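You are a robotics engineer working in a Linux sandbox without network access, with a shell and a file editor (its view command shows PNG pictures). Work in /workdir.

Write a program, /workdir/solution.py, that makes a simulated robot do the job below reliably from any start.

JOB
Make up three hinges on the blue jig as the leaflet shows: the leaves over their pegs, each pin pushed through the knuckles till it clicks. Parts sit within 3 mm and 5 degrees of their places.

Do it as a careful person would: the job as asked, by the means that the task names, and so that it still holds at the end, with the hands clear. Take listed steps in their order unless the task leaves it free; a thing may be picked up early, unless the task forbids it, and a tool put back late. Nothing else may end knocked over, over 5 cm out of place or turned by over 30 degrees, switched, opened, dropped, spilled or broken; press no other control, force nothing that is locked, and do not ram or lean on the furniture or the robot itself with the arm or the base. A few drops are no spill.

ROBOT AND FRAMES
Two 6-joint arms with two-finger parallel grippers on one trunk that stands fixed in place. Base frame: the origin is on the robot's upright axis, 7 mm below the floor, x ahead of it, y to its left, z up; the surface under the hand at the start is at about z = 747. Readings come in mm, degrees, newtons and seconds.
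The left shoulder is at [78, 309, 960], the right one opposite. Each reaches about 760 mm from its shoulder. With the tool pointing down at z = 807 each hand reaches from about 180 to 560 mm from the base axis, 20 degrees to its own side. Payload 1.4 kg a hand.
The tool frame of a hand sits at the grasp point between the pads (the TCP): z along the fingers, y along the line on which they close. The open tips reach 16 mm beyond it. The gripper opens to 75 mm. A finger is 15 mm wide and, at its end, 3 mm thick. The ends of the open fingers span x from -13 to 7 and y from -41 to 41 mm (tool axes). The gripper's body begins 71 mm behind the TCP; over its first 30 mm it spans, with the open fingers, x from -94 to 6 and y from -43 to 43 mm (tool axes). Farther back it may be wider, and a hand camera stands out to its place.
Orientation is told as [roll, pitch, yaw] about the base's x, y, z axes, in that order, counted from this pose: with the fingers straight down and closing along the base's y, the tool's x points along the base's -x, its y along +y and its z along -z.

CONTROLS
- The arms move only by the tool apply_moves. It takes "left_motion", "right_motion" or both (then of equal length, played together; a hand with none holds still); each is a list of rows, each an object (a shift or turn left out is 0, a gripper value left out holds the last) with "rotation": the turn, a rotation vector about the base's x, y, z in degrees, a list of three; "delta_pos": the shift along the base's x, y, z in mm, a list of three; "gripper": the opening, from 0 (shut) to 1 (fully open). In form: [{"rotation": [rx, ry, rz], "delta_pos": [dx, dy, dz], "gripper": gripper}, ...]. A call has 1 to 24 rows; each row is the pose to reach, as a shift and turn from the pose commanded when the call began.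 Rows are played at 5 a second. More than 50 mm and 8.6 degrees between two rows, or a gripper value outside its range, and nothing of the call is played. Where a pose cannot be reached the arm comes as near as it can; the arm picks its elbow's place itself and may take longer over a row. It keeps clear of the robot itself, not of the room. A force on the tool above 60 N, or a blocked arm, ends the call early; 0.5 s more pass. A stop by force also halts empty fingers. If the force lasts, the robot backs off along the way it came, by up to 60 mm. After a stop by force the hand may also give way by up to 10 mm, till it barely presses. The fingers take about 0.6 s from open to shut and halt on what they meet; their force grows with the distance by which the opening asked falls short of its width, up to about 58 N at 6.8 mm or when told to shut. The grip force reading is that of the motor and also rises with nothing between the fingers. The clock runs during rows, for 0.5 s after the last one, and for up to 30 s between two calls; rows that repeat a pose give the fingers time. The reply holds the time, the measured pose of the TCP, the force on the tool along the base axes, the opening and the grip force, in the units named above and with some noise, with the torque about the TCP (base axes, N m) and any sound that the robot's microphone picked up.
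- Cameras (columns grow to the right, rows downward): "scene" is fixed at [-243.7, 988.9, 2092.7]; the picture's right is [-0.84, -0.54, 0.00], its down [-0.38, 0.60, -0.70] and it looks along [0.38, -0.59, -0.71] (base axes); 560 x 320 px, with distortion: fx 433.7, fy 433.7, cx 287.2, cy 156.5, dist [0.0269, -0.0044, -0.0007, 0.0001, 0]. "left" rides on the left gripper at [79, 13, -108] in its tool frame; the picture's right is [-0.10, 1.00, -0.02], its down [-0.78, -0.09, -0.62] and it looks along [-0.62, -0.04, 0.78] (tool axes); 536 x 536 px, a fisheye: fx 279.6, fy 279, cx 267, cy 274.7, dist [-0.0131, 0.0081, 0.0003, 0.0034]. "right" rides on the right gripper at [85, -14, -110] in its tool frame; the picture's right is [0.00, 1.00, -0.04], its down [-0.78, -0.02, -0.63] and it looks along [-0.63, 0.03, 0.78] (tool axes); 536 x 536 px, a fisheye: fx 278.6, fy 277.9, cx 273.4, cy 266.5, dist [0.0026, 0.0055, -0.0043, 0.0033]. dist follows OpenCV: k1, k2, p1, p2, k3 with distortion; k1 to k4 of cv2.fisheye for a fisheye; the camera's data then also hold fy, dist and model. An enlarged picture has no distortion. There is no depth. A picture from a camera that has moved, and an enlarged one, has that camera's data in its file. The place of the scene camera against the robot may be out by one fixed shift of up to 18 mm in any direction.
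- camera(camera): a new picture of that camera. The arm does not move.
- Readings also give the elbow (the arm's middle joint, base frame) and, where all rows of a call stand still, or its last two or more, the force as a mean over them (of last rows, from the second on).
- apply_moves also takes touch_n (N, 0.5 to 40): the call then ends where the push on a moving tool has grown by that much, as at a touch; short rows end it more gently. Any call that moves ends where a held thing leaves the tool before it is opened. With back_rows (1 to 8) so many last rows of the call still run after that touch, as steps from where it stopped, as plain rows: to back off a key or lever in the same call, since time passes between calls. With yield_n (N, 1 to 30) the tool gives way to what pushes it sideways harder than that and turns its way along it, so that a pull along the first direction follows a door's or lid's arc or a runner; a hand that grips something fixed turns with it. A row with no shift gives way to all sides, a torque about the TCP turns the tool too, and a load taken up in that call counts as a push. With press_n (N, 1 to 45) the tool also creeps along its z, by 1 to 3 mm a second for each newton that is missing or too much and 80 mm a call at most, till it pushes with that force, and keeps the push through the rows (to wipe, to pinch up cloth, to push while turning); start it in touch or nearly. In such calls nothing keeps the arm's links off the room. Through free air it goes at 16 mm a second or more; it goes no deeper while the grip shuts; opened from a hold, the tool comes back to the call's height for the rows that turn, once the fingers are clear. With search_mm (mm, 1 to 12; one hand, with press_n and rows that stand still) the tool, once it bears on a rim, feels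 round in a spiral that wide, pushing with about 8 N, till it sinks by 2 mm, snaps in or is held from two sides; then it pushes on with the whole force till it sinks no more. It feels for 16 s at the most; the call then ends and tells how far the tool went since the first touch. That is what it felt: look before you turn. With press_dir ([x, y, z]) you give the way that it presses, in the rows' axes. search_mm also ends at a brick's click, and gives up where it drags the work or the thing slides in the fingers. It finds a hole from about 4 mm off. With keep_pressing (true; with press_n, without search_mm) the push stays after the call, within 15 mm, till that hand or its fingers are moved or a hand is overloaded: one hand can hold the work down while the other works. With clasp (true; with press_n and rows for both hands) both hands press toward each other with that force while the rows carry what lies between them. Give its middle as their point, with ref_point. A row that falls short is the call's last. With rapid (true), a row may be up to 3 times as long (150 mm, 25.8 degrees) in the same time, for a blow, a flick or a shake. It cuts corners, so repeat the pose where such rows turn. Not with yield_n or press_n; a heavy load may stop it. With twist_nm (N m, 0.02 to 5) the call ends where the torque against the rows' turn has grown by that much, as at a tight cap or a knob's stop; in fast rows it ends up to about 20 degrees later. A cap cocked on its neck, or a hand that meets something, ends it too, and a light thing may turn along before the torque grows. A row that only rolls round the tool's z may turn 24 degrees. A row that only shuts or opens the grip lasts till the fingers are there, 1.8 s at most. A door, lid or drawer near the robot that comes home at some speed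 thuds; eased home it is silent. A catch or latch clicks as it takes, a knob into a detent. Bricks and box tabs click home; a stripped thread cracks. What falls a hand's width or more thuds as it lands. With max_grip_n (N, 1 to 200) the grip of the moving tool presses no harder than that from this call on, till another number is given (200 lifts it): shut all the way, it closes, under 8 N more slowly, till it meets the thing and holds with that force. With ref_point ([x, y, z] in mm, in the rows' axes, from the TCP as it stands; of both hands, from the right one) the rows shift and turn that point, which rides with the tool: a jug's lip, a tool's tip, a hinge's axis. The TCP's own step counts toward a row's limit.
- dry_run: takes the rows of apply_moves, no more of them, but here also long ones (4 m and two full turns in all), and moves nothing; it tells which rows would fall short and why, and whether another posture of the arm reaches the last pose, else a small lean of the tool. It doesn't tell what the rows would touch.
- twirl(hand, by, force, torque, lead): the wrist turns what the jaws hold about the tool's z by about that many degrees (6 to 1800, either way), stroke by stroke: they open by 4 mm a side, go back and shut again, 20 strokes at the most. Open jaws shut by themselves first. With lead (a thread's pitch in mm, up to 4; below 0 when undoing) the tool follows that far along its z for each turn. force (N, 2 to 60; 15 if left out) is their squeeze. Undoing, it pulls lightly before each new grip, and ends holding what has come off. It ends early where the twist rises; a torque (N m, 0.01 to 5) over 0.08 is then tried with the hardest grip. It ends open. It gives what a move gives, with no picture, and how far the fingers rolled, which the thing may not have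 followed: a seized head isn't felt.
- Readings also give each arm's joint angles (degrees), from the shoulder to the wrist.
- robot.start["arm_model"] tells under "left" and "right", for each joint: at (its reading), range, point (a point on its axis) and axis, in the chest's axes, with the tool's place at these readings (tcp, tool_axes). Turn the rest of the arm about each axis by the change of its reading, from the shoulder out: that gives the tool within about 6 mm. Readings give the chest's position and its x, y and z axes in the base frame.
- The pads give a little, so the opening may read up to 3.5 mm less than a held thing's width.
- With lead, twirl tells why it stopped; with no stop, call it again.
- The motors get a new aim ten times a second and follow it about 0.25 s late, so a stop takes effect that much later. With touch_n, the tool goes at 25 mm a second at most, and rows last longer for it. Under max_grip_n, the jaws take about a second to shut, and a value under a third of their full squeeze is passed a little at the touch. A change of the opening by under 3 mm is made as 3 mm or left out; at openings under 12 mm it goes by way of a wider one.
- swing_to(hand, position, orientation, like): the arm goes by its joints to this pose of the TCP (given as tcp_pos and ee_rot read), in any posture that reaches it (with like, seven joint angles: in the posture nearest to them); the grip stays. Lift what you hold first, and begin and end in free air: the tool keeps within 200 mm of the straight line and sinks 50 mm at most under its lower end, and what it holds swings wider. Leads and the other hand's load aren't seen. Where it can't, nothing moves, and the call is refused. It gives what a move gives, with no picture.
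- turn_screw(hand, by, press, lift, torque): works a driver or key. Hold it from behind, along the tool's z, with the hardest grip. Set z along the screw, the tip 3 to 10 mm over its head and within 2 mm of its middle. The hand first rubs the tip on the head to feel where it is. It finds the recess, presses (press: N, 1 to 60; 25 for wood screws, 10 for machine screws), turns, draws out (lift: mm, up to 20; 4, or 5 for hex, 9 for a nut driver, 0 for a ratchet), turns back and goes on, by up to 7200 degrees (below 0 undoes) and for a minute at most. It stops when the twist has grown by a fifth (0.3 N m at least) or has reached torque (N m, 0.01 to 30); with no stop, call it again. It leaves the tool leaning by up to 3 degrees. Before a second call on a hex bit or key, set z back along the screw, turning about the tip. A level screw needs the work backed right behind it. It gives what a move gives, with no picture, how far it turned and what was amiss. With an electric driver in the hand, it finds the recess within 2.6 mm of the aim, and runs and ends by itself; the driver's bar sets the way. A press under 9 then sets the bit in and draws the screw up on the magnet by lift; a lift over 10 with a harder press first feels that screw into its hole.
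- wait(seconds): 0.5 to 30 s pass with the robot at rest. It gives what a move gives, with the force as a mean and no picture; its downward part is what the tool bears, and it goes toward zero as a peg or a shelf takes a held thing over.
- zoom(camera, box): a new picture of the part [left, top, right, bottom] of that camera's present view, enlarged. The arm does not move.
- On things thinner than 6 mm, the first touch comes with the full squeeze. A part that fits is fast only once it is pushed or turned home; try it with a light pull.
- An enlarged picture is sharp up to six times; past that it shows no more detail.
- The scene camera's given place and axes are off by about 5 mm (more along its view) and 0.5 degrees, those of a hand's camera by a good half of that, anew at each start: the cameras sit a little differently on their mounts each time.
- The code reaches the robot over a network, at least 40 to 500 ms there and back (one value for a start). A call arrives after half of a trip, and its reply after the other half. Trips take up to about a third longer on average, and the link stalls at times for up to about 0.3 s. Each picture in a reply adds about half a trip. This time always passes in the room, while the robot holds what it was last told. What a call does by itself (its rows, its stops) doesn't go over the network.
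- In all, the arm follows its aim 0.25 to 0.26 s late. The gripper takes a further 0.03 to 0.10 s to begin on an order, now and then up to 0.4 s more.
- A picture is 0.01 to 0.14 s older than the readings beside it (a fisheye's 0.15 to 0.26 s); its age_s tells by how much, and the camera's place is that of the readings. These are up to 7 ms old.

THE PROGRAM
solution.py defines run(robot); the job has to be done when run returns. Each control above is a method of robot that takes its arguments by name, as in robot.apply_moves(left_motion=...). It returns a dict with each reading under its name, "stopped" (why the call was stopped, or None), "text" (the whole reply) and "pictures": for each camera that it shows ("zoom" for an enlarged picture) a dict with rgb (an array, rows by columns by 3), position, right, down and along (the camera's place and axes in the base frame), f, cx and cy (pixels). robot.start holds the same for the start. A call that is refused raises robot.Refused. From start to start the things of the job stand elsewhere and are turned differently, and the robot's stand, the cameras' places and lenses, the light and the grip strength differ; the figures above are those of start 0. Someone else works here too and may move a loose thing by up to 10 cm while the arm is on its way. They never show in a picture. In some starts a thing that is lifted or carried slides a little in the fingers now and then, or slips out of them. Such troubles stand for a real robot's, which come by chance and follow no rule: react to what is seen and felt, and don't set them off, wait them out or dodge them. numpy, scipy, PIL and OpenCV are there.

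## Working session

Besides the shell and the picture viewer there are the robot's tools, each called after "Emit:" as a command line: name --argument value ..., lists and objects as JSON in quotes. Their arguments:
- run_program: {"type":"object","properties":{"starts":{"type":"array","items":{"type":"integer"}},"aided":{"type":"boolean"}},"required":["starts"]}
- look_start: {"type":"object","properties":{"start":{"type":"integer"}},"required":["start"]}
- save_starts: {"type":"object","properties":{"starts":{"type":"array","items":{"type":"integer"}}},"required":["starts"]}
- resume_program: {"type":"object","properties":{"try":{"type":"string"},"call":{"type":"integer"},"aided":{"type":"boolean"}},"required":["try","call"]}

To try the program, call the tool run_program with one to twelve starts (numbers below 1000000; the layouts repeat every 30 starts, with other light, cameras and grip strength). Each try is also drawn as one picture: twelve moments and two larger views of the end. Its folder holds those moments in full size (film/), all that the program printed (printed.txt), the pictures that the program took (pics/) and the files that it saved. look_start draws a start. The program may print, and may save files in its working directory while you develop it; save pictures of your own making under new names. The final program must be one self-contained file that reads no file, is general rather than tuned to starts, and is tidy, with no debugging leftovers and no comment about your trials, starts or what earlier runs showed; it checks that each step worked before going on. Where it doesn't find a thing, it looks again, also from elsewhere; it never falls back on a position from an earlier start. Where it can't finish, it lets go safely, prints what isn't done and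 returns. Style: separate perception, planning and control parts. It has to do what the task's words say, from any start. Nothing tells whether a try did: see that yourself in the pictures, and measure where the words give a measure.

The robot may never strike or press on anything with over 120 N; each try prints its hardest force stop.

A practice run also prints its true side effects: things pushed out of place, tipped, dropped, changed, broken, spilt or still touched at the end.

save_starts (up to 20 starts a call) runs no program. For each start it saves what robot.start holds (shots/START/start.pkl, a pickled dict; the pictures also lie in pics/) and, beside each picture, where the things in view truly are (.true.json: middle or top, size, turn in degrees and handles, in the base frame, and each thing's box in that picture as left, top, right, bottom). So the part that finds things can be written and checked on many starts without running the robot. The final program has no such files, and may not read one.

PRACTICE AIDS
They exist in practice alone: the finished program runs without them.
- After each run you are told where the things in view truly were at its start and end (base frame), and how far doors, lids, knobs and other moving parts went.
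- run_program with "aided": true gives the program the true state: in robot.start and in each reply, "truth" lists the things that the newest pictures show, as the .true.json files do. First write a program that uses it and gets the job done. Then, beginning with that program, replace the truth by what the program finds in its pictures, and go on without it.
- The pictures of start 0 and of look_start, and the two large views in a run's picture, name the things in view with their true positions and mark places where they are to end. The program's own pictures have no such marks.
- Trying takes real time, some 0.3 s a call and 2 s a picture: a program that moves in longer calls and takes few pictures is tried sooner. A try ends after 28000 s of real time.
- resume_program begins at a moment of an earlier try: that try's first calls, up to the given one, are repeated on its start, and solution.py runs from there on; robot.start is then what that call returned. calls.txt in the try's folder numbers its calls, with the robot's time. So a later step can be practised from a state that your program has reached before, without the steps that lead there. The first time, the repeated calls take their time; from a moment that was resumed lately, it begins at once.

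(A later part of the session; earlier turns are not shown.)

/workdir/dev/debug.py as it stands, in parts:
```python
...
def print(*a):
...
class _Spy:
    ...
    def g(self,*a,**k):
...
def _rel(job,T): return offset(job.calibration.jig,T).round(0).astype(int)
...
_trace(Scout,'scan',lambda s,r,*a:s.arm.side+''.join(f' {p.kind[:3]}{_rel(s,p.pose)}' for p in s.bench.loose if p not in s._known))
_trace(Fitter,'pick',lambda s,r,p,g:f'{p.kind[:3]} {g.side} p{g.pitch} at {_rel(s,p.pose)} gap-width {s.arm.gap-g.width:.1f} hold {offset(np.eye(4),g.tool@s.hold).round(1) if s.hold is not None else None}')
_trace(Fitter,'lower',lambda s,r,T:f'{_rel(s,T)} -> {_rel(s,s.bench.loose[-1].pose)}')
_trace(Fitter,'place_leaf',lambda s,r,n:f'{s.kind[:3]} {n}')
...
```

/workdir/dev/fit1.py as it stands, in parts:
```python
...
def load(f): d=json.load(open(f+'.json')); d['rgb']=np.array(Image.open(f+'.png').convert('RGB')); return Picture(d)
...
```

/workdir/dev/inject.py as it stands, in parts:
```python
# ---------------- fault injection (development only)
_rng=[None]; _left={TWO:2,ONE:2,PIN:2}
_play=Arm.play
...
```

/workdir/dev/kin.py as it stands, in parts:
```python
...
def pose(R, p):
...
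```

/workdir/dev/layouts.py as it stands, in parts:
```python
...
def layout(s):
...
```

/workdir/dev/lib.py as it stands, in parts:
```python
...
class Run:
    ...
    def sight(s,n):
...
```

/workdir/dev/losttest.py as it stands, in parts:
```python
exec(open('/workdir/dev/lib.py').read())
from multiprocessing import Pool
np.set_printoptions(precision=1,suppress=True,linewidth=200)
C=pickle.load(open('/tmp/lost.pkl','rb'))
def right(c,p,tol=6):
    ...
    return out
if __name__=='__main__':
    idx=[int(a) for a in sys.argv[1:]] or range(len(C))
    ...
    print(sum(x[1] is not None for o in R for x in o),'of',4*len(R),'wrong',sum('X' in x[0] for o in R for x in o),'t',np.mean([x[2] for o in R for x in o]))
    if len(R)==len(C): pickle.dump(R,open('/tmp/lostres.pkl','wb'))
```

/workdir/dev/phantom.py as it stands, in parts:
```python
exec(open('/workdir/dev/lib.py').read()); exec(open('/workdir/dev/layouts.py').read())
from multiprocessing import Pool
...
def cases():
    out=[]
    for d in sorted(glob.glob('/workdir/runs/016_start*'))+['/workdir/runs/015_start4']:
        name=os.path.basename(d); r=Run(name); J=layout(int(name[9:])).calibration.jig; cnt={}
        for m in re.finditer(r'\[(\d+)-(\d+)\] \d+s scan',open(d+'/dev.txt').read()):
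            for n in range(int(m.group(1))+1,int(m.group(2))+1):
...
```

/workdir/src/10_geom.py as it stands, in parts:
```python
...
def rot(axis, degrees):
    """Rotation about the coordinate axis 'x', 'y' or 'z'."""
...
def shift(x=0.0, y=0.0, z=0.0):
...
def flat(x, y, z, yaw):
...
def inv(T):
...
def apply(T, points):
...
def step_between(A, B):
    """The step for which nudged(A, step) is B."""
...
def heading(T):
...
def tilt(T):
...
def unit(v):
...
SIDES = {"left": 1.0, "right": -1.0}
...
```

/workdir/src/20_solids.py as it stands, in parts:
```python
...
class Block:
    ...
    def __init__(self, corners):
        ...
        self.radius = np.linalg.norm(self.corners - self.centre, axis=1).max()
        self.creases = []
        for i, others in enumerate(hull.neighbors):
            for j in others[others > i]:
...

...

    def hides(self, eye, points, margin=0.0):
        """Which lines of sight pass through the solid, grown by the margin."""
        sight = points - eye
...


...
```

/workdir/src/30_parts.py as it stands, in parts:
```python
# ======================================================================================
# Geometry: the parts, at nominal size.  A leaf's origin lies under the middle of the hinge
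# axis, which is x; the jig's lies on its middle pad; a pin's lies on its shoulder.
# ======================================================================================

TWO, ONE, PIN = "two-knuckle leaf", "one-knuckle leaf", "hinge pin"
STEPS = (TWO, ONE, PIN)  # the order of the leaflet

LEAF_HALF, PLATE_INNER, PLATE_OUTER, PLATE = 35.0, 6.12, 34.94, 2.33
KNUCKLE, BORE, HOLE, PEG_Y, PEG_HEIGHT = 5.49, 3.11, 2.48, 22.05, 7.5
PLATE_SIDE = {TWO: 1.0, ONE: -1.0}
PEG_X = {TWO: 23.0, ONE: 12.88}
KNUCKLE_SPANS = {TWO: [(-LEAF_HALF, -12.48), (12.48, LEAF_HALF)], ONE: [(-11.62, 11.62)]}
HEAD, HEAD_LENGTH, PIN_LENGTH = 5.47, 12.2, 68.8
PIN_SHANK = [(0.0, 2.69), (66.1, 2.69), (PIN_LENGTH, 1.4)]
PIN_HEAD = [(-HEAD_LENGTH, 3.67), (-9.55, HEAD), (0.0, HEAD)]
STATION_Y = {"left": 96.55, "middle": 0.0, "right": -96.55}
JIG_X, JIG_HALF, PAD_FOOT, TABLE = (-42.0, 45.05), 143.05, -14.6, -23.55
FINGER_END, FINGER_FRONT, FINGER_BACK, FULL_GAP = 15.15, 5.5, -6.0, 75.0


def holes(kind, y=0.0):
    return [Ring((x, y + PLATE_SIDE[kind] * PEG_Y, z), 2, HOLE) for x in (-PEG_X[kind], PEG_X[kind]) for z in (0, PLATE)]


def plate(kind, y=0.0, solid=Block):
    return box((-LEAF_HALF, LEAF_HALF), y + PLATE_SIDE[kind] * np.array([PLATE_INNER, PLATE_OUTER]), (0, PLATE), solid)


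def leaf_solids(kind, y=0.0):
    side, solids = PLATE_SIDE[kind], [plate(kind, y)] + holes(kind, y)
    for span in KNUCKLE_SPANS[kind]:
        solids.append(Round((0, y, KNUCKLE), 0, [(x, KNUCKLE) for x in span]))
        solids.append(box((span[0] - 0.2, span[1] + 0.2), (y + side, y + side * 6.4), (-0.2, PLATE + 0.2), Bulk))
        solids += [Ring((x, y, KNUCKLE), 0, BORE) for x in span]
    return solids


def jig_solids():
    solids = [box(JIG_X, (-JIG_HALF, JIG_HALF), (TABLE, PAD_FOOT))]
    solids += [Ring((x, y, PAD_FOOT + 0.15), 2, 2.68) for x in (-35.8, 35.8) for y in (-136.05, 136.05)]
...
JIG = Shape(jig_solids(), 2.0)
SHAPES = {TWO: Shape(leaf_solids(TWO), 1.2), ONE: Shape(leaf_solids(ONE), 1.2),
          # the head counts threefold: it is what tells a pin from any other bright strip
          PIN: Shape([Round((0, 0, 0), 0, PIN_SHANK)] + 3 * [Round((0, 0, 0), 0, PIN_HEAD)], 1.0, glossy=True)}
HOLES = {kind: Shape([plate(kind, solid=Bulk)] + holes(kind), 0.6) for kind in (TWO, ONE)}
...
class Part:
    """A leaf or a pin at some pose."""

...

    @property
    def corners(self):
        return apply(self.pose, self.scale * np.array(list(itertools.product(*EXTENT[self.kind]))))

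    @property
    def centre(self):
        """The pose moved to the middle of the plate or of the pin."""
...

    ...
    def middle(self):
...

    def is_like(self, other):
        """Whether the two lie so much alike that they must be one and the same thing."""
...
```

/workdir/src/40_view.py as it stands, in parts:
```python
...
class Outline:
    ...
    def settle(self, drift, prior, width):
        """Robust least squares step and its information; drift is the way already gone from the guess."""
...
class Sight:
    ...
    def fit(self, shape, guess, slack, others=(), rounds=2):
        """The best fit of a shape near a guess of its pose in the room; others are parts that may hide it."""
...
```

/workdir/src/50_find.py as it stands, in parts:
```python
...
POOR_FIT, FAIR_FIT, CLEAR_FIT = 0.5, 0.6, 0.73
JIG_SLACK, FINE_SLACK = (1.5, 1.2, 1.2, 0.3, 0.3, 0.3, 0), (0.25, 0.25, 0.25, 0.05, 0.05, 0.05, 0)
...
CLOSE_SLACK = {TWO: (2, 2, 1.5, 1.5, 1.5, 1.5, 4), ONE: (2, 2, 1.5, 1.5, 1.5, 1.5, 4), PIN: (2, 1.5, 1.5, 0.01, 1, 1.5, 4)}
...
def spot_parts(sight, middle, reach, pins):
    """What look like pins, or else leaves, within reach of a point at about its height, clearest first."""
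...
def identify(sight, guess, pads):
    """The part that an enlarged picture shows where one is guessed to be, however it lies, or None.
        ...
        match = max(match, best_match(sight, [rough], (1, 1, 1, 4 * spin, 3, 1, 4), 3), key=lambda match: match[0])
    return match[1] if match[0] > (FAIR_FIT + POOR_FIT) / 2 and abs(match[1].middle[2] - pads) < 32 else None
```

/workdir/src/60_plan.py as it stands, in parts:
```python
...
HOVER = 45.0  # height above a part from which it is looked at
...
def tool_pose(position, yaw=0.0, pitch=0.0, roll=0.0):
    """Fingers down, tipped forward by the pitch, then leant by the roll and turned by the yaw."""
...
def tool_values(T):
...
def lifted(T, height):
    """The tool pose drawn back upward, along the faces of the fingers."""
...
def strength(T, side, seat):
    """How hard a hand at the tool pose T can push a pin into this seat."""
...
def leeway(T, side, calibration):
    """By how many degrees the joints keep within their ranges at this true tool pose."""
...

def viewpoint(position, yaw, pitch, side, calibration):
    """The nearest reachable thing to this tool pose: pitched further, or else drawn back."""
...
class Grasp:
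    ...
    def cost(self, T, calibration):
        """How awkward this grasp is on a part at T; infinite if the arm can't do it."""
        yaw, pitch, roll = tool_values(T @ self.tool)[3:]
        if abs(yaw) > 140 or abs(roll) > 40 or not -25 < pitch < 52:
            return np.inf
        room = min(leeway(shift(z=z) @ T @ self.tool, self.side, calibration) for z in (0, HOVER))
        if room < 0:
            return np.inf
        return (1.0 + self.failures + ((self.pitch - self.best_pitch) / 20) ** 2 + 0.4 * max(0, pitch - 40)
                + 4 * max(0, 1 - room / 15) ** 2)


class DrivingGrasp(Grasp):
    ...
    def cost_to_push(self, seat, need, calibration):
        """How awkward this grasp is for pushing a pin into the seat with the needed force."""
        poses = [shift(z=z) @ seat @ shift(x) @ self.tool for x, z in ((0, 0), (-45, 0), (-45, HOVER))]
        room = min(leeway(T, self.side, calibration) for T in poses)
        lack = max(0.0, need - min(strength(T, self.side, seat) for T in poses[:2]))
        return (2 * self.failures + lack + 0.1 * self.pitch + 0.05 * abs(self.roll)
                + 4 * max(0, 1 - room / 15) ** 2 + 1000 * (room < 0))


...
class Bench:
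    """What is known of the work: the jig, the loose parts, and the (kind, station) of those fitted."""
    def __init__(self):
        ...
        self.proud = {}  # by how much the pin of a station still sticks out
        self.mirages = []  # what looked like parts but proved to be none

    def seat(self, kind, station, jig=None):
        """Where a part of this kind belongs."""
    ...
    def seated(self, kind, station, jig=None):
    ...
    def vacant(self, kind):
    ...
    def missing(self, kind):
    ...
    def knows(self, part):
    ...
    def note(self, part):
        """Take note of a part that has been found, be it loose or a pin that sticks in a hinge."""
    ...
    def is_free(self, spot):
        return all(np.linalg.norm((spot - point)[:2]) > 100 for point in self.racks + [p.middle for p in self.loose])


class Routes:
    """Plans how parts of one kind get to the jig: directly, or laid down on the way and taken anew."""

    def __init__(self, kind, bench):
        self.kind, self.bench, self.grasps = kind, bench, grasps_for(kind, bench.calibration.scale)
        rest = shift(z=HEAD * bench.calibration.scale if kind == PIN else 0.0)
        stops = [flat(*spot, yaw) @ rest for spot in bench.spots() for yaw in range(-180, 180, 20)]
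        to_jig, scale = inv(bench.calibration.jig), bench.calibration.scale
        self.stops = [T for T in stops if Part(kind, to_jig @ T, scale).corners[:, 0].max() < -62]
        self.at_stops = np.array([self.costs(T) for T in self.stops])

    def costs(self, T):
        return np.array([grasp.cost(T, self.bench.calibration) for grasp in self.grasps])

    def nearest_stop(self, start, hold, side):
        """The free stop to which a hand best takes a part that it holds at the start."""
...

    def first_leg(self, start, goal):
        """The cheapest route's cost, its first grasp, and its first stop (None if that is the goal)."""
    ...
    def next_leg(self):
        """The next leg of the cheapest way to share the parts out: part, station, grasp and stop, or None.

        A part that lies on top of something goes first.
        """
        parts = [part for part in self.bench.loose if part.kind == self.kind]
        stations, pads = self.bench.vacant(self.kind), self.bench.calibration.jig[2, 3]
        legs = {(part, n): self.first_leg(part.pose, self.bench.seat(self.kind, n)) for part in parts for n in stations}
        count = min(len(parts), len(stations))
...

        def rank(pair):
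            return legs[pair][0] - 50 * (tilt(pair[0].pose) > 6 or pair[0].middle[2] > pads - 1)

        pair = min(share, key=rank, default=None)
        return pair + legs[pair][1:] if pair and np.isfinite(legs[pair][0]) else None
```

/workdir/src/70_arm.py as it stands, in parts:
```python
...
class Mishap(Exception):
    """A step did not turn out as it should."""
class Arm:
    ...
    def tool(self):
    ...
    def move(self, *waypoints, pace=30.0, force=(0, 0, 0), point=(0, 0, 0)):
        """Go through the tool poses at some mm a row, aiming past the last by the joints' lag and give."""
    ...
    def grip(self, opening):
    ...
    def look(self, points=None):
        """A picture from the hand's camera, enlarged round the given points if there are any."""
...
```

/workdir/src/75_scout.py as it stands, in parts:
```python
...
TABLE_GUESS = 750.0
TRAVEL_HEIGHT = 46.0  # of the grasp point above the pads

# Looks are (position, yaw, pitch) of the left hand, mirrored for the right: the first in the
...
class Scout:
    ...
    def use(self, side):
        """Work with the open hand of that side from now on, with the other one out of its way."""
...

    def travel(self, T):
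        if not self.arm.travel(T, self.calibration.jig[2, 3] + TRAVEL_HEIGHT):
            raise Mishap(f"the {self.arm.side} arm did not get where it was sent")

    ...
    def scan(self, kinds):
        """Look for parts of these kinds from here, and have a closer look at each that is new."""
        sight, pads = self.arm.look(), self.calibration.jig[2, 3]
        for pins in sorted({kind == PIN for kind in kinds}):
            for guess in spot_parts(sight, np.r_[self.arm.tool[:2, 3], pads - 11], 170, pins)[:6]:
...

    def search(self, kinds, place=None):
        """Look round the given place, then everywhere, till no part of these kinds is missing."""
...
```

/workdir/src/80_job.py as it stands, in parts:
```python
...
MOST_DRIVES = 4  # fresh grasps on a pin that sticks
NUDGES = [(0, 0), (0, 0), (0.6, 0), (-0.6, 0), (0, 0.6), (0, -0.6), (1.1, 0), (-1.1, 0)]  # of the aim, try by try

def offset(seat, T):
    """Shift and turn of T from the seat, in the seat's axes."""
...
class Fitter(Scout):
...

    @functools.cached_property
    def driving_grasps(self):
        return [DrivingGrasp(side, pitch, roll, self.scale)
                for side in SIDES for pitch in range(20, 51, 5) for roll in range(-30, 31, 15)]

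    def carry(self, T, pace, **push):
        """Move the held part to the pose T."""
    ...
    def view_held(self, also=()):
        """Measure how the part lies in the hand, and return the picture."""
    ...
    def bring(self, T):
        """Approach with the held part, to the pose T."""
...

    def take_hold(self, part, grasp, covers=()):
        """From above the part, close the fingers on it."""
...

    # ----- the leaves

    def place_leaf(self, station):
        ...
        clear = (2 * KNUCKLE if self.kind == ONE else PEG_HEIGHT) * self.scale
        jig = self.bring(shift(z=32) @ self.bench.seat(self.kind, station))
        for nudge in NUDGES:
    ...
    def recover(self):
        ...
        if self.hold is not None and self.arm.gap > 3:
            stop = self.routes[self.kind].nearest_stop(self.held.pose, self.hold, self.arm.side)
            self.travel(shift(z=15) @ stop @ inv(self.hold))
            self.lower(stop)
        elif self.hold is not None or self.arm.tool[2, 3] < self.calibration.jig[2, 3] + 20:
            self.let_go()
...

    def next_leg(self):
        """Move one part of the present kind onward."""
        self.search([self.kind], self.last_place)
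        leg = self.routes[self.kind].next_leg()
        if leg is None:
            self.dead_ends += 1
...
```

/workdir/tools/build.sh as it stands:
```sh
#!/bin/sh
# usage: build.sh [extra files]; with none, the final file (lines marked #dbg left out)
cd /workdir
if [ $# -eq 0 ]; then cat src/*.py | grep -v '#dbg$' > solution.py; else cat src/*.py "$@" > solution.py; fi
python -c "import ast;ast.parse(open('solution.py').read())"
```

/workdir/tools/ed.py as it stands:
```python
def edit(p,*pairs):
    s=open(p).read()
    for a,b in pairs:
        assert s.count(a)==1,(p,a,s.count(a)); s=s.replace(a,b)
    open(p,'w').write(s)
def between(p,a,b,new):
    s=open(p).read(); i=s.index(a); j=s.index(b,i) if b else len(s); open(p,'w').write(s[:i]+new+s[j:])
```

```bash
cd /workdir && tail -n +14 /tmp/o.txt; python - <<'EOF'
exec(open('tools/ed.py').read())
edit('src/20_solids.py',("""        self.creases = []
""","""        self.triangles, self.creases = self.corners[hull.simplices], []
"""),
("""    def hides(self, eye, points, margin=0.0):
        \"\"\"Which lines""","""    def surface(self, spacing=2.5):
        \"\"\"Points spread over the faces.\"\"\"
        patches = []
        for a, b, c in self.triangles:
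            u, v = np.meshgrid(*(np.linspace(0, 1, int(np.linalg.norm(end - a) / spacing) + 2) for end in (b, c)))
            patches.append((a + u[..., None] * (b - a) + v[..., None] * (c - a))[u + v < 1.001])
        return np.unique(np.concatenate(patches).round(2), axis=0)

    def hides(self, eye, points, margin=0.0):
        \"\"\"Which lines"""),
("""    def hides(self, eye, points, margin=0.0):
        eye, points = eye / self.scale""","""    @functools.cached_property
    def surface(self):
        return self.scale * np.concatenate([solid.surface() for solid in self.solids if isinstance(solid, Block)])

    def hides(self, eye, points, margin=0.0):
        eye, points = eye / self.scale"""))
edit('src/30_parts.py',("""    @property
    def centre(self):""","""    @property
    def surface(self):
        return apply(self.pose, self.scale * SHAPES[self.kind].surface)

    @property
    def centre(self):"""))
edit('src/50_find.py',("""    return match[1] if match[0] > (FAIR_FIT + POOR_FIT) / 2 and abs(match[1].middle[2] - pads) < 32 else None
""","""    score, part = match
    pierced = pins or sight.fit(HOLES[part.kind], part.pose, FINE_SLACK, rounds=1).score > 0.3
    return part if pierced and score > (FAIR_FIT + POOR_FIT) / 2 and abs(part.middle[2] - pads) < 32 else None
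"""))
edit('src/60_plan.py',("""def viewpoint(""",'''def strain(T, side, calibration):
    """How awkward it is for the arm to work at and above this tool pose; infinite if it can't."""
    room = min(leeway(shift(z=z) @ T, side, calibration) for z in (0, HOVER))
    return np.inf if room < 0 or T[1, 1] < -0.76 else 4 * max(0, 1 - room / 15) ** 2


def viewpoint('''),
("""        yaw, pitch, roll = tool_values(T @ self.tool)[3:]
        if abs(yaw) > 140 or abs(roll) > 40 or not -25 < pitch < 52:
            return np.inf
        room = min(leeway(shift(z=z) @ T @ self.tool, self.side, calibration) for z in (0, HOVER))
        if room < 0:
            return np.inf
        return (1.0 + self.failures + ((self.pitch - self.best_pitch) / 20) ** 2 + 0.4 * max(0, pitch - 40)
                + 4 * max(0, 1 - room / 15) ** 2)
""","""        pitch, roll = tool_values(T @ self.tool)[4:]
        if abs(roll) > 40 or not -25 < pitch < 52:
            return np.inf
        return (1.0 + self.failures + ((self.pitch - self.best_pitch) / 20) ** 2 + 0.4 * max(0, pitch - 40)
                + strain(T @ self.tool, self.side, calibration))
"""),
("""        poses = [shift(z=z) @ seat @ shift(x) @ self.tool for x, z in ((0, 0), (-45, 0), (-45, HOVER))]
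        room = min(leeway(T, self.side, calibration) for T in poses)
        lack = max(0.0, need - min(strength(T, self.side, seat) for T in poses[:2]))
        return (2 * self.failures + lack + 0.1 * self.pitch + 0.05 * abs(self.roll)
                + 4 * max(0, 1 - room / 15) ** 2 + 1000 * (room < 0))
""","""        poses = [seat @ shift(x) @ self.tool for x in (0, -45)]
        lack = max(0.0, need - min(strength(T, self.side, seat) for T in poses))
        return (2 * self.failures + lack + 0.1 * self.pitch + 0.05 * abs(self.roll)
                + max(strain(T, self.side, calibration) for T in poses))
"""),
("""        self.mirages = []  # what looked like parts but proved to be none
""","""        self.mirages = []  # what looked like parts but proved to be none
        self.snags = []  # places where the fingers failed to close on a part
"""),
("""        return all(np.linalg.norm((spot - point)[:2]) > 100 for point in self.racks + [p.middle for p in self.loose])
""",'''        return all(np.linalg.norm((spot - point)[:2]) > 100 for point in self.racks + [p.middle for p in self.loose])

    def is_stranded(self, part):
        """Whether this is a leaf that lies aslant, on the jig, or where the fingers have snagged."""
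        x, y, _ = apply(inv(self.calibration.jig), part.middle) / part.scale
        return part.kind != PIN and (tilt(part.pose) > 6 or abs(x) < JIG_X[1] + 20 and abs(y) < JIG_HALF + 20
                                     or any(np.linalg.norm(snag - part.middle) < 40 for snag in self.snags))

    def surroundings(self, part):
        """Points on the known things near a part, and on a floor under its lowest point."""
        others = [other for other in self.loose if other is not part] + [self.seated(*seat) for seat in self.fitted]
        floor = np.mgrid[-60:60:2.5, -60:60:2.5, :1].reshape(3, -1).T + np.r_[part.middle[:2], part.surface[:, 2].min()]
        points = np.concatenate([floor, apply(self.calibration.jig, part.scale * JIG.surface)]
                                + [other.surface for other in others])
        return points[np.linalg.norm(points - part.middle, axis=1) < 80]
'''),
("""        \"\"\"The next leg of the cheapest way to share the parts out: part, station, grasp and stop, or None.

        A part that lies on top of something goes first.
        \"\"\"
""","""        \"\"\"The next leg of the cheapest way to share the parts out: part, station, grasp and stop, or None.\"\"\"
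"""),
("        stations, pads = self.bench.vacant(self.kind), self.bench.calibration.jig[2, 3]\n","        stations = self.bench.vacant(self.kind)\n"),
("""
        def rank(pair):
            return legs[pair][0] - 50 * (tilt(pair[0].pose) > 6 or pair[0].middle[2] > pads - 1)

        pair = min(share, key=rank, default=None)
""","""        pair = min(share, key=lambda pair: legs[pair][0] - 50 * (tilt(pair[0].pose) > 6), default=None)
"""))
between('src/60_plan.py',"    def nearest_stop(","    def first_leg(","")
open('src/65_rescue.py','w').write('''# ======================================================================================
# Planning: getting a stranded leaf out and onto the table, right side up
# ======================================================================================

FULL_BITE = 6.0  # how far the fingers should reach down the faces that they pinch
FINGER_PROFILE = np.array([(7, 0, -56), (FINGER_FRONT, 0, FINGER_END), (FINGER_BACK, 0, FINGER_END), (-75, 0, -56)])
HAND_BULK = np.array([(x, sign * y, z) for sign in (-1, 1)  # corners of the gripper's body, the wrist and the camera
                      for x, y, z in ((-94, 50, -68), (-94, 50, -110), (7, 50, -68), (-80, 32, -260),
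                                      (104, 30, -118), (90, 30, -92))])
ATTITUDES = np.array([tool_pose((0, 0, 0), 0, pitch, roll) for pitch in range(-75, 81, 5) for roll in (-15, -5, 0, 5, 15)])


def pinches(kind):
    """Pairs of opposite points by which a leaf can be held, with how far their faces reach above them."""
    side, spans = PLATE_SIDE[kind], KNUCKLE_SPANS[kind]
    for (start, end), (y, z) in itertools.product(spans, ((0, 0), (-3, 0), (3, 0), (0, 3.5))):
        yield (start, y, KNUCKLE + z), (end, y, KNUCKLE + z), 3.0 - 0.3 * abs(y) - z
    for x in (-29, -23, -6, 0, 6, 23, 29):
        on_knuckle = any(start < x < end for start, end in spans)
        inner = (x, -side * KNUCKLE, KNUCKLE - 2) if on_knuckle else (x, side * PLATE_INNER, PLATE / 2)
        yield inner, (x, side * PLATE_OUTER, PLATE / 2), PLATE / 2


class Pinch:
    """A grasp on a stranded leaf in which the fingers come down as far as the things round it allow.

    The frame lies between the pinched points, with its y axis along the line on which the fingers close.
    """

    def __init__(self, leaf, frame, points, rim, obstacles, pitch):
        R = tool_pose((0, 0, 0), 0, pitch)
        xs, _, zs = apply(R, FINGER_PROFILE).T
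        tip = np.array([np.interp(pitch, (-65, 65), xs[[2, 1]]), 0.0, zs.min()])
        xs, zs = np.array([min(xs[:2]) - 0.1, xs[1], xs[2], max(xs[2:]) + 0.1]) - tip[0], zs - tip[2]
        underside = np.min([np.interp(obstacles[:, 0] + play, xs, zs) for play in (-1.5, 0, 1.5)], axis=0)
        top = points[:, 2].min() + rim
        self.bite = min(FULL_BITE, top - np.max(obstacles[:, 2] - underside, initial=-np.inf))
        self.tool = inv(leaf.pose) @ frame @ shift(z=top - self.bite) @ shift(*-tip) @ R
        self.side, self.pitch, self.failures, self.width = None, pitch, 0, np.ptp(points[:, 1])
        self.cost = (0.15 * (FULL_BITE - self.bite) ** 2 + 20 * max(0.0, 1.5 - self.bite) - 0.3 * rim
                     + ((pitch - 15) / 40) ** 2 + 3 * np.ptp(points[:, 2]) / self.width + 4 * frame[2, 1] ** 2)


def possible_pinches(leaf, bench):
    things = bench.surroundings(leaf), leaf.surface
    for (*pair, rim), sign, slant in itertools.product(pinches(leaf.kind), (1, -1), (0.0, 0.25)):
        points = apply(leaf.pose, leaf.scale * np.array(pair))
        line = sign * unit(points[1] - points[0])
        line = unit(line - [0, 0, np.clip(line[2], -slant, slant)])  # friction lets the hand stay more upright
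        ahead = unit(np.cross(line, [0, 0, 1]))
        frame = pose(np.c_[ahead, line, np.cross(ahead, line)], points.mean(0))
        points, around, own = (apply(inv(frame), cloud) for cloud in (points, *things))
        half = abs(points[0, 1])
        obstacles = np.r_[around[np.abs(around[:, 1]) > half - 1], own[np.abs(own[:, 1]) > half + 1.5]]
        obstacles = obstacles[np.abs(obstacles[:, 1]) < half + 9]
        if abs(line[2]) < 0.5:
            yield from (Pinch(leaf, frame, points, rim, obstacles, pitch) for pitch in (-30, -15, 0, 15, 30, 42))


def landing_costs(held):
    """For each attitude of the hand: the cost of so letting go of a part, and the grasp point's height.

    held is the part in the tool's frame.  A leaf that leans by less than 80 degrees settles right side up.
    """
    ups = ATTITUDES[:, 2, :3].T
    heights = -(held.surface @ ups).min(0)
    room = (HAND_BULK @ ups).min(0) + heights
    lean = np.degrees(np.arccos(np.clip(held.pose[:3, 2] @ ups, -1, 1)))
    costs = np.where(lean < 80, lean / 25 + np.maximum(0, lean - 68) / 4, 22 - lean / 30) + np.maximum(0, 1 - room / 20)
    return np.where(room > 2, costs, np.inf), heights


def landing(held, side, start, bench):
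    """The cost and the tool pose of the best way to set a held part on the table, coming from the start."""
    costs, heights = landing_costs(held)
    spots = sorted(bench.spots(), key=lambda spot: (not bench.is_free(spot), np.linalg.norm(spot - start[:3, 3])))[:4]
    best, to_jig = (np.inf, None), inv(bench.calibration.jig)
    for k in np.argsort(costs):
        if costs[k] >= best[0]:
            break
        for spot, yaw in itertools.product(spots, range(-135, 136, 15)):
            T = flat(*spot + [0, 0, heights[k]], yaw) @ shift(*-apply(ATTITUDES[k], held.middle)[:2]) @ ATTITUDES[k]
            lies = to_jig @ T @ held.pose
            # a leaf that is still upside down is best turned over from crosswise
            askew = abs(lies[0, 0]) * 3 if tilt(lies) > 80 else abs(heading(lies)) / 90
            cost = costs[k] + askew + strain(T, side, bench.calibration) + 5 * (not bench.is_free(spot))
            best = min(best, (cost, T), key=lambda option: option[0])
    return best


def rescuing_grasp(leaf, bench):
    """The best pinch for taking a stranded leaf to the table, or None."""
    options, calibration = [], bench.calibration
    for pinch in possible_pinches(leaf, bench):
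        T, held = leaf.pose @ pinch.tool, Part(leaf.kind, inv(pinch.tool), leaf.scale)
        x, _, z = apply(inv(calibration.jig) @ T, HAND_BULK).T
        crowding = max(0.0, 14 - z.min()) / 10 + max(0.0, (x - 0.36 * z).max() - 115) / 6  # the jig, the leaflet
        snagging = sum(3 * np.exp(-np.sum((snag - T[:3, 3]) ** 2) / 15 ** 2) for snag in bench.snags)
        if pinch.bite > 1 and z.min() > TABLE + 3:
            cost, least = pinch.cost + crowding + snagging, landing_costs(held)[0].min()
            options += [(cost + strain(T, side, calibration), least, side, pinch, held) for side in SIDES]
    lowest, best = np.inf, None
    for cost, least, side, pinch, held in sorted(options, key=lambda option: option[0] + option[1]):
        if cost + least + 1 >= lowest:
            break
        cost += landing(held, side, leaf.pose, bench)[0]
        if cost < lowest:
            lowest, best, pinch.side = cost, pinch, side
    return best


''')
EOF
cat > dev/resplan.py <<'EOF'
exec(open('/workdir/dev/lib.py').read()); exec(open('/workdir/dev/layouts.py').read())
np.set_printoptions(precision=0,suppress=True,linewidth=200)
C=pickle.load(open('/tmp/lost.pkl','rb')); R=pickle.load(open('/tmp/lostres.pkl','rb'))
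def report(tag,leaf,b):
    t=time.time(); g=rescuing_grasp(leaf,b); J=b.calibration.jig
    if g is None: print(tag,'NONE',offset(J,leaf.pose)); return
    b.loose.remove(leaf); c,T=landing(Part(leaf.kind,inv(g.tool),leaf.scale),g.side,leaf.pose,b); b.loose.append(leaf)
    print(tag,leaf.kind[:3],offset(J,leaf.pose),int(b.is_stranded(leaf)),g.side[0],f'w{g.width:.0f} x{g.tool[0,3]:.0f} bite {g.bite:.1f} c{g.cost:.1f}',tool_values(leaf.pose@g.tool)[3:],'->',tool_values(T)[3:],f'tilt {tilt(T@inv(g.tool)):.0f} h{heading(inv(J)@T@inv(g.tool)):.0f} c{c:.1f} {time.time()-t:.1f}s')
    return g,T
if __name__=='__main__':
  for i,(c,o) in enumerate(zip(C,R)):
    r=Run(c['run']); b=Bench(); k=b.calibration; k.errors,k.mounts,k.jig,k.scale=r.cal
    leaf=Part(c['kind'],[x[1] for x in o if x[1] is not None][-1],k.scale); b.loose=[leaf]
    b.fitted={(TWO,m) for m in re.findall(r'place_leaf two (\w+)',open(r.dir+'/dev.txt').read())}
    report(i,leaf,b)
EOF
python dev/resplan.py 2>&1 | sed 's/  */ /g; s/\. / /g; s/\.\]/]/g'
```

```text
36 true
holes 10 0 0.8 0.63
holes 5 2 0.66 0.64
16 two 1:80    1:68    0:69    -       [ 21. 102.  12.  -9.   0.   2.]
19 one 1:72    1:78    -       2:73    [  18. -197.  -15.    0.  -17.   -3.]
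35 one -       0:85    0:75    0:75    [ 18. -79.   7. -11.   1.   6.]
181 of 184 wrong 0 t 2.9455146206461866
0 one [ 44 -323 -17 -12 -1 -12] 1 r w24 x-0 bite 6.0 c-0.9 [-101 15 2] -> [-75 -0 0] tilt 3 h14 c0.3 0.4s
1 one [ 44 -323 -16 -12 -1 -12] 1 r w24 x-0 bite 6.0 c-0.9 [-101 15 2] -> [-75 -0 0] tilt 3 h14 c0.3 0.3s
2 two [19 97 12 -9 1 6] 1 l w23 x-24 bite 6.0 c-0.9 [-83 15 -1] -> [-90 5 0] tilt 1 h-1 c0.0 0.4s
3 one [ 40 277 -19 -9 -2 -5] 1 l w24 x0 bite 6.0 c-0.9 [-95 15 3] -> [-90 5 0] tilt 1 h-1 c0.0 0.2s
4 one [ 35 -315 -13 12 0 4] 1 r w24 x0 bite 6.0 c-0.9 [-93 15 0] -> [-60 25 0] tilt 2 h37 c0.5 0.4s
5 one [ 68 -132 -25 -2 0 39] 0 r w24 x-0 bite 6.0 c-0.5 [-59 30 -1] -> [-60 25 0] tilt 4 h37 c0.6 0.4s
6 two [ 21 157 -25 10 -0 0] 1 l w24 x-25 bite 5.0 c-0.3 [-97 30 0] -> [-90 40 0] tilt 0 h7 c0.1 0.2s
7 two [ 42 319 -21 20 1 5] 1 l w24 x-25 bite 6.0 c-0.9 [-92 15 -0] -> [-90 35 0] tilt 0 h7 c0.1 0.3s
8 one [ 47 388 -14 0 -0 11] 0 l w24 x-0 bite 6.0 c-0.9 [-87 15 0] -> [-90 15 0] tilt 0 h7 c0.1 0.2s
9 two [ 42 188 -19 25 0 -0] 1 l w23 x-24 bite 6.0 c-0.9 [-79 15 -0] -> [-90 40 0] tilt 0 h-11 c0.2 0.4s
10 one [ 6 -78 0 -0 0 -5] 1 r w24 x0 bite 4.5 c0.2 [96 42 0] -> [105 40 0] tilt 2 h4 c0.1 0.2s
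11 one [ 42 -217 -15 -1 0 -3] 0 l w24 x-0 bite 6.0 c-0.2 [-81 42 -0] -> [-75 40 0] tilt 1 h4 c0.1 0.2s
12 one [ 39 -247 -12 4 0 -0] 0 r w29 x-33 bite 2.7 c1.5 [11 15 0] -> [15 15 -5] tilt 1 h4 c0.1 0.2s
13 one [ 21 -323 -25 -17 -1 6] 1 r w31 x-35 bite 4.7 c0.7 [21 15 -2] -> [15 15 15] tilt 1 h-0 c0.0 0.2s
14 two [ 14 -226 -19 -1 -15 7] 1 r w25 x26 bite 6.0 c-0.6 [-67 15 15] -> [-45 15 0] tilt 2 h30 c0.4 0.5s
15 one [ -1 -151 -13 19 -0 5] 1 l w26 x-0 bite 6.0 c-0.9 [-70 15 1] -> [-75 35 0] tilt 1 h-0 c0.1 0.1s
16 two [ 21 102 12 -9 0 2] 1 l w25 x-26 bite 6.0 c-0.9 [-73 15 -0] -> [-75 5 0] tilt 1 h-0 c0.0 0.4s
17 one [ 8 270 -22 -11 -10 9] 1 l w26 x0 bite 6.0 c-0.8 [-65 15 9] -> [-75 5 0] tilt 2 h-0 c0.1 0.2s
18 one [ 41 -268 -14 -0 -0 -14] 0 r w32 x20 bite 2.9 c1.3 [-1 30 -0] -> [15 30 0] tilt 0 h2 c0.0 0.2s
19 one [ 18 -197 -15 0 -17 -3] 1 r w26 x0 bite 6.0 c-0.6 [100 15 -17] -> [105 15 0] tilt 1 h2 c0.0 0.2s
20 two [ 65 -175 -24 20 6 11] 1 r w31 x-6 bite 5.8 c0.6 [23 30 6] -> [ 15 35 -15] tilt 1 h3 c0.1 0.3s
21 one [ 61 379 -12 0 0 -19] 0 l w26 x-0 bite 6.0 c-0.9 [84 15 0] -> [75 15 0] tilt 0 h-28 c0.3 0.3s
22 one [ 49 -308 -21 -0 0 -1] 0 r w32 x-31 bite 2.8 c1.3 [11 30 -0] -> [15 30 0] tilt 0 h3 c0.0 0.2s
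23 one [ 49 -235 -15 4 5 -10] 1 r w32 x-32 bite 6.0 c-0.2 [ 2 30 4] -> [15 35 0] tilt 1 h3 c0.1 0.2s
24 one [ 49 -236 -15 5 5 -10] 1 r w32 x-38 bite 6.0 c-0.2 [ 2 30 4] -> [15 35 0] tilt 1 h3 c0.1 0.2s
25 one [ 8 180 -25 -22 -1 -6] 1 l w25 x-0 bite 6.0 c-0.9 [-84 15 2] -> [-75 -5 0] tilt 2 h3 c0.1 0.1s
26 two [ 52 248 -21 15 -0 -0] 1 l w25 x26 bite 6.0 c-0.9 [-78 15 0] -> [-75 30 0] tilt 0 h3 c0.1 0.4s
27 two [ 36 223 -10 -0 1 2] 0 l w24 x-25 bite 6.0 c-0.9 [-87 15 -1] -> [-90 15 0] tilt 0 h-1 c0.0 0.4s
28 two [ 36 224 -10 -0 0 2] 0 l w24 x-25 bite 6.0 c-0.9 [-87 15 -0] -> [-90 15 0] tilt 0 h-1 c0.0 0.4s
29 one [ 30 -40 -15 -26 1 -4] 1 l w29 x25 bite 4.6 c1.0 [ -3 30 -12] -> [-0 30 15] tilt 1 h-1 c0.0 0.1s
30 one [ 45 -168 -18 1 4 -48] 0 r w24 x0 bite 6.0 c-0.9 [43 15 4] -> [90 15 0] tilt 0 h-1 c0.0 0.2s
31 one [ 29 -229 -9 18 0 0] 1 r w24 x-0 bite 6.0 c-0.9 [91 15 0] -> [90 -5 0] tilt 2 h-1 c0.1 0.2s
32 two [-19 252 -27 0 -0 73] 0 l w23 x-24 bite 6.0 c-0.9 [-29 15 0] -> [-105 15 0] tilt 0 h-3 c0.0 0.4s
33 one [ 38 239 -22 1 -1 180] 0 r w23 x-0 bite 6.0 c-0.4 [78 42 1] -> [-45 40 0] tilt 2 h57 c0.7 0.5s
34 two [ 6 157 -23 10 0 -0] 1 r w23 x-24 bite 6.0 c-0.9 [78 15 0] -> [75 5 0] tilt 0 h-3 c0.0 0.2s
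35 one [ 18 -79 7 -11 1 6] 1 r w23 x0 bite 6.0 c-0.9 [84 15 1] -> [75 25 0] tilt 1 h-3 c0.1 0.2s
36 one [ -17 -162 -24 -7 -3 24] 1 r w23 x0 bite 6.0 c-0.9 [-78 15 1] -> [-90 5 0] tilt 3 h12 c0.3 0.3s
37 one [ 24 -246 -20 -15 -0 3] 1 r w29 x-33 bite 4.1 c1.0 [19 15 -1] -> [15 15 15] tilt 1 h-1 c0.0 0.2s
38 two [ 9 -188 -10 -4 176 -34] 1 r w40 x37 bite 2.1 c3.2 [19 42 -4] -> [-75 -65 -5] tilt 72 h-76 c5.4 0.3s
39 one [ 12 -32 0 25 -2 -7] 1 r w24 x-0 bite 6.0 c-0.4 [99 42 -0] -> [105 15 0] tilt 2 h-1 c0.1 0.2s
40 one [ 46 274 -11 1 0 -154] 0 l w24 x-0 bite 6.0 c-0.9 [-47 15 0] -> [60 15 0] tilt 0 h-46 c0.5 0.4s
41 two [ 57 304 -11 -15 0 -0] 1 l w24 x-25 bite 6.0 c-0.9 [-83 15 -0] -> [-90 -0 0] tilt 0 h-7 c0.1 0.3s
42 two [ 39 246 -20 15 -0 -0] 1 l w24 x-25 bite 6.0 c-0.9 [-83 15 -0] -> [-90 30 0] tilt 0 h-7 c0.1 0.3s
43 one [ 46 -198 -14 -0 0 -11] 0 r w30 x-33 bite 2.9 c1.1 [-4 15 -0] -> [-0 15 0] tilt 0 h-7 c0.1 0.2s
44 one [ 64 -248 -22 -14 -1 -16] 1 r w29 x19 bite 6.0 c0.5 [-10 30 -0] -> [ 0 25 15] tilt 2 h-6 c0.1 0.2s
45 one [ 42 -288 -14 -0 0 -13] 0 r w30 x-33 bite 3.0 c1.0 [-6 15 -0] -> [-0 15 0] tilt 0 h-7 c0.1 0.2s
```

```bash
cd /workdir && cat > dev/flipplan.py <<'EOF'
exec(open('/workdir/dev/resplan.py').read().split("if __name__")[0])
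rng=np.random.default_rng(1)
for s in range(0,20):
    b=layout(s)
    if b is None: continue
    k=b.calibration; kind=(TWO,ONE)[s%2]
    T=k.jig@flat(rng.uniform(-10,60),rng.choice([-1,1])*rng.uniform(175,380),TABLE*k.scale,rng.normal()*30+rng.choice([0,180]))@pose(rot('x',180+17*PLATE_SIDE[kind]))
    leaf=Part(kind,T,k.scale); leaf.pose=shift(z=k.jig[2,3]+TABLE*k.scale-leaf.surface[:,2].min())@T
    b.loose=[p for p in b.loose if p.kind==PIN]+[leaf]
    for n in range(3):
        o=report(f'{s}.{n}',leaf,b)
        if o is None: break
        leaf.pose=o[1]@inv(o[0].tool)
        if tilt(leaf.pose)<80: break
        leaf.pose=flat(*leaf.pose[:3,3],heading(leaf.pose))@pose(rot('x',180+17*PLATE_SIDE[kind])); leaf.pose=shift(z=k.jig[2,3]+TABLE*k.scale-leaf.surface[:,2].min())@leaf.pose
EOF
python dev/flipplan.py 2>&1 | sed 's/  */ /g; s/\. / /g; s/\.\]/]/g'
```

```text
0.0 two [ 26 205 -11 -58 -163 24] 1 l w23 x-24 bite 6.0 c-0.4 [52 42 0] -> [-135 -55 -5] tilt 66 h-46 c4.0 0.4s
1.0 one [ 12 345 -12 161 25 4] 1 l w29 x-38 bite 2.2 c3.1 [29 42 -3] -> [ 75 -70 0] tilt 69 h-117 c5.4 0.3s
2.0 two [ 28 -329 -12 -161 -23 3] 1 r w23 x-25 bite 6.0 c-0.4 [-83 42 -0] -> [-90 -55 -15] tilt 67 h9 c3.5 0.2s
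3.0 one [ 13 -237 -11 27 -173 -26] 1 l w24 x0 bite 6.0 c-0.4 [-61 42 -0] -> [ 75 -55 0] tilt 66 h-26 c3.8 0.1s
4.0 two [ -1 -217 -11 -163 11 -2] 1 r w23 x-24 bite 6.0 c0.6 [ 71 -30 -0] -> [90 65 15] tilt 69 h11 c3.8 0.2s
5.0 one [ 43 -274 -12 158 43 6] 1 r w31 x-40 bite 2.1 c3.2 [44 42 -3] -> [-60 -70 -0] tilt 69 h106 c5.1 0.3s
6.0 two [ 57 -286 -12 -19 -175 26] 1 r w24 x25 bite 6.0 c-0.4 [80 42 0] -> [-90 -55 15] tilt 67 h-3 c3.4 0.2s
7.0 one [ 1 -281 -12 89 -144 -22] 1 r w25 x-0 bite 6.0 c-0.4 [-30 42 -0] -> [105 -55 0] tilt 66 h19 c3.6 0.2s
8.0 two [ 34 -301 -12 -30 173 -26] 1 r w44 x40 bite 2.6 c2.6 [31 42 0] -> [-75 -65 -15] tilt 70 h-47 c4.4 0.3s
9.0 one [ -7 269 -12 8 -177 -26] 1 l w25 x0 bite 6.0 c-0.4 [-73 42 -0] -> [ 75 -55 0] tilt 66 h-27 c3.7 0.2s
10.0 two [ 35 297 -12 -3 -178 27] 1 l w24 x25 bite 5.3 c0.4 [-82 -30 0] -> [ 30 65 -15] tilt 69 h-70 c4.5 0.2s
11.0 one [ 49 280 -12 2 -178 -27] 1 l w24 x0 bite 6.0 c-0.4 [-75 42 -0] -> [ 90 -55 -0] tilt 66 h-14 c3.6 0.2s
12.0 two [ 0 315 -12 -15 176 -26] 1 l w24 x25 bite 5.3 c0.4 [-78 -30 0] -> [ 30 65 -15] tilt 69 h-62 c4.4 0.2s
13.0 one [ 3 214 -12 40 -170 -25] 1 l w24 x-0 bite 6.0 c-0.4 [-60 42 -0] -> [ 75 -55 0] tilt 66 h-19 c3.7 0.2s
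14.0 two [ 50 355 -11 -56 -164 24] 1 l w23 x-24 bite 6.0 c-0.4 [40 42 0] -> [-135 -50 15] tilt 72 h-32 c5.0 1.1s
15.0 one [ 9 307 -11 158 -42 -6] 1 l w24 x0 bite 6.0 c-0.4 [75 42 0] -> [ 90 -55 -0] tilt 66 h-14 c3.7 0.1s
16.0 two [ 48 219 -12 -163 -10 2] 1 l w23 x-25 bite 6.0 c-0.4 [-90 42 -0] -> [-135 -55 -5] tilt 66 h-38 c3.8 0.3s
17.0 one [ 46 206 -11 54 -164 -25] 1 l w24 x-0 bite 6.0 c-0.4 [-38 42 -0] -> [ 75 -55 0] tilt 66 h-30 c3.8 0.1s
18.0 two [ 53 296 -11 -163 -11 2] 1 l w23 x-24 bite 6.0 c-0.4 [-75 42 -0] -> [-135 -55 -15] tilt 67 h-52 c4.0 0.3s
19.0 one [ 37 -344 -12 5 177 27] 1 r w29 x38 bite 2.2 c3.1 [ 6 42 3] -> [-75 -65 0] tilt 74 h-84 c5.6 0.2s
```

```bash
cd /workdir && python - <<'EOF'
exec(open('tools/ed.py').read())
edit('src/75_scout.py',("TRAVEL_HEIGHT = 46.0  # of the grasp point above the pads\n","TRAVEL_HEIGHT, CARRYING_HEIGHT = 55.0, 35.0  # of the grasp point above the pads\n"),
("""    def travel(self, T):
        if not self.arm.travel(T, self.calibration.jig[2, 3] + TRAVEL_HEIGHT):""","""    def travel(self, T):
        height = TRAVEL_HEIGHT if self.arm.opening else CARRYING_HEIGHT
        if not self.arm.travel(T, self.calibration.jig[2, 3] + height):"""))
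between('src/75_scout.py',"        for pins in sorted({kind == PIN","    def search(",'''        for pins, height in [(False, -11), (True, -11)] + [(False, 6)] * bool(self.bench.fitted):
            wanted = [kind for kind in kinds if (kind == PIN) == pins and self.bench.missing(kind)]
            guesses = spot_parts(sight, np.r_[self.arm.tool[:2, 3], pads + height], 170, pins) if wanted else []
            for guess in [guess for guess in guesses if not self.bench.knows(guess)][:5]:
                if any(map(self.bench.missing, wanted)) and not self.bench.knows(guess):
                    part = identify(self.arm.look(guess.corners), guess, pads)
                    if part and not self.bench.knows(part) and self.bench.missing(part.kind):
                        self.bench.note(part)

''')
between('src/80_job.py',"    def take_hold(","    # ----- the leaves",'''    def take_hold(self, part, grasp, hinge=()):
        """From above the part, close the fingers on it.  hinge lists the leaves in which it sticks, if any."""
        arm, rise = self.arm, 0.0
        arm.opening = grasp.width + 9
        for _ in range(2):
            arm.move(lifted(part.pose @ grasp.tool, 15), pace=12)
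            arm.settle(lifted(part.pose @ grasp.tool, 15), (1.5, 1.5, 2), tries=3)
            fit = arm.look(part.corners).fit(SHAPES[part.kind], part.pose, CLOSE_SLACK[part.kind], hinge, rounds=3)
            if fit.score < POOR_FIT:
                break
            part.pose = pose((part.pose if hinge else fit.pose)[:3, :3], fit.pose[:3, 3])
            T = lifted(part.pose @ grasp.tool, rise)
            arm.move(T, pace=5)
            arm.settle(T, (1.5, 1.5, 0.6), tries=4)
            print("   at", round(fit.score, 2), step_between(T, arm.tool).round(1))  #dbg
            arm.grip(0.0)
            excess = arm.gap + PAD_GIVE - grasp.width
            if abs(excess) < 1.8:
                self.hold = inv(arm.tool) @ part.pose
                return
            print("   excess", round(excess, 1))  #dbg
            rise = 1.2 if excess > 0 else -1.0
            arm.grip(max(arm.gap, grasp.width) + 9)
        grasp.failures += 1
        self.bench.snags.append((part.pose @ grasp.tool)[:3, 3])
        raise Mishap(f"the fingers do not get hold of the {part.kind}")

    def pick(self, part, grasp):
        self.use(grasp.side)
        self.bench.loose.remove(part)
        self.travel(shift(z=HOVER) @ part.pose @ grasp.tool)
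        seen = identify(self.arm.look(part.corners), part, self.calibration.jig[2, 3])
        if not seen or not seen.is_like(part) or tilt(inv(part.pose) @ seen.pose) > 10:
            self.bench.mirages.append(part)
            self.scan([part.kind])
            raise Mishap(f"the {part.kind} does not lie as it was seen")
        self.take_hold(seen, grasp)
        self.arm.move(shift(z=25) @ self.arm.tool, pace=8)
        self.view_held()

    def let_go(self):
        self.hold = None
        self.arm.grip(min(FULL_GAP, max(self.arm.gap, 8) + 9))
        self.arm.move(lifted(self.arm.tool, HOVER - 10), pace=10)

    def lay_down(self, T):
        """Lay the held part on the table, at the pose T."""
        self.travel(shift(z=15) @ T @ inv(self.hold))
        self.view_held()
        self.bench.loose.append(self.lower(T))

    def set_aside(self):
        """Set the held part on a free spot of the table, however it is held."""
        arm = self.arm
        _, T = landing(Part(self.kind, self.hold, self.scale), arm.side, arm.tool, self.bench)
        print("   aside", tool_values(arm.tool).round(), tool_values(T).round(), round(tilt(T @ self.hold)))  #dbg
        if T is None:
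            self.let_go()
            return
        if not arm.travel(shift(z=12) @ T, T[2, 3] + 48):
            raise Mishap(f"the {arm.side} arm did not get to the table")
        self.last_place = self.lower(T @ self.hold).middle

    def lower(self, T):
        """Lower the held part till it rests near T, let go of it and return it."""
        for height in range(3, -14, -2):
            self.carry(shift(z=height) @ T, 4)
            if self.held.pose[2, 3] - T[2, 3] - height > 3.5:
                break
        part = self.held
        self.let_go()
        return part

''')
edit('src/80_job.py',("""            stop = self.routes[self.kind].nearest_stop(self.held.pose, self.hold, self.arm.side)
            self.travel(shift(z=15) @ stop @ inv(self.hold))
            self.lower(stop)
""","""            self.set_aside()
"""),
("jig = self.bring(shift(z=32) @","jig = self.bring(shift(z=21) @"),
("NUDGES =","PAD_GIVE = 1.3  # by so much the gap reads less than the width of what is held\nNUDGES ="),
("""        leg = self.routes[self.kind].next_leg()
""","""        if self.rescue():
            return
        leg = self.routes[self.kind].next_leg()
"""),
("""    def next_leg(self):
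""",'''    def rescue(self):
        """Take a stranded leaf to the table, the uppermost first; False if there is none that can be taken."""
        for leaf in sorted(self.bench.loose, key=lambda part: -part.middle[2]):
            grasp = leaf.kind == self.kind and self.bench.is_stranded(leaf) and rescuing_grasp(leaf, self.bench)
            if grasp:
                self.pick(leaf, grasp)
                self.set_aside()
                return True
        return False

    def next_leg(self):
'''))
edit('dev/debug.py',("{_rel(s,T)} -> {_rel(s,s.bench.loose[-1].pose)}","{_rel(s,T)} -> {_rel(s,r.pose)}"),("p{g.pitch} at","p{g.pitch} w{g.width:.0f} at"))
edit('dev/inject.py',("_left={TWO:2,ONE:2,PIN:2}","_left={TWO:2,ONE:2,PIN:1}"))
EOF
sed -i 's/^        print("   aside".*#dbg$/        if T is not None: print("   aside", tool_values(arm.tool).round(), tool_values(T).round(), round(tilt(T @ self.hold)))  #dbg/' src/80_job.py
tools/build.sh dev/debug.py dev/inject.py
```

```text
(no output)
```

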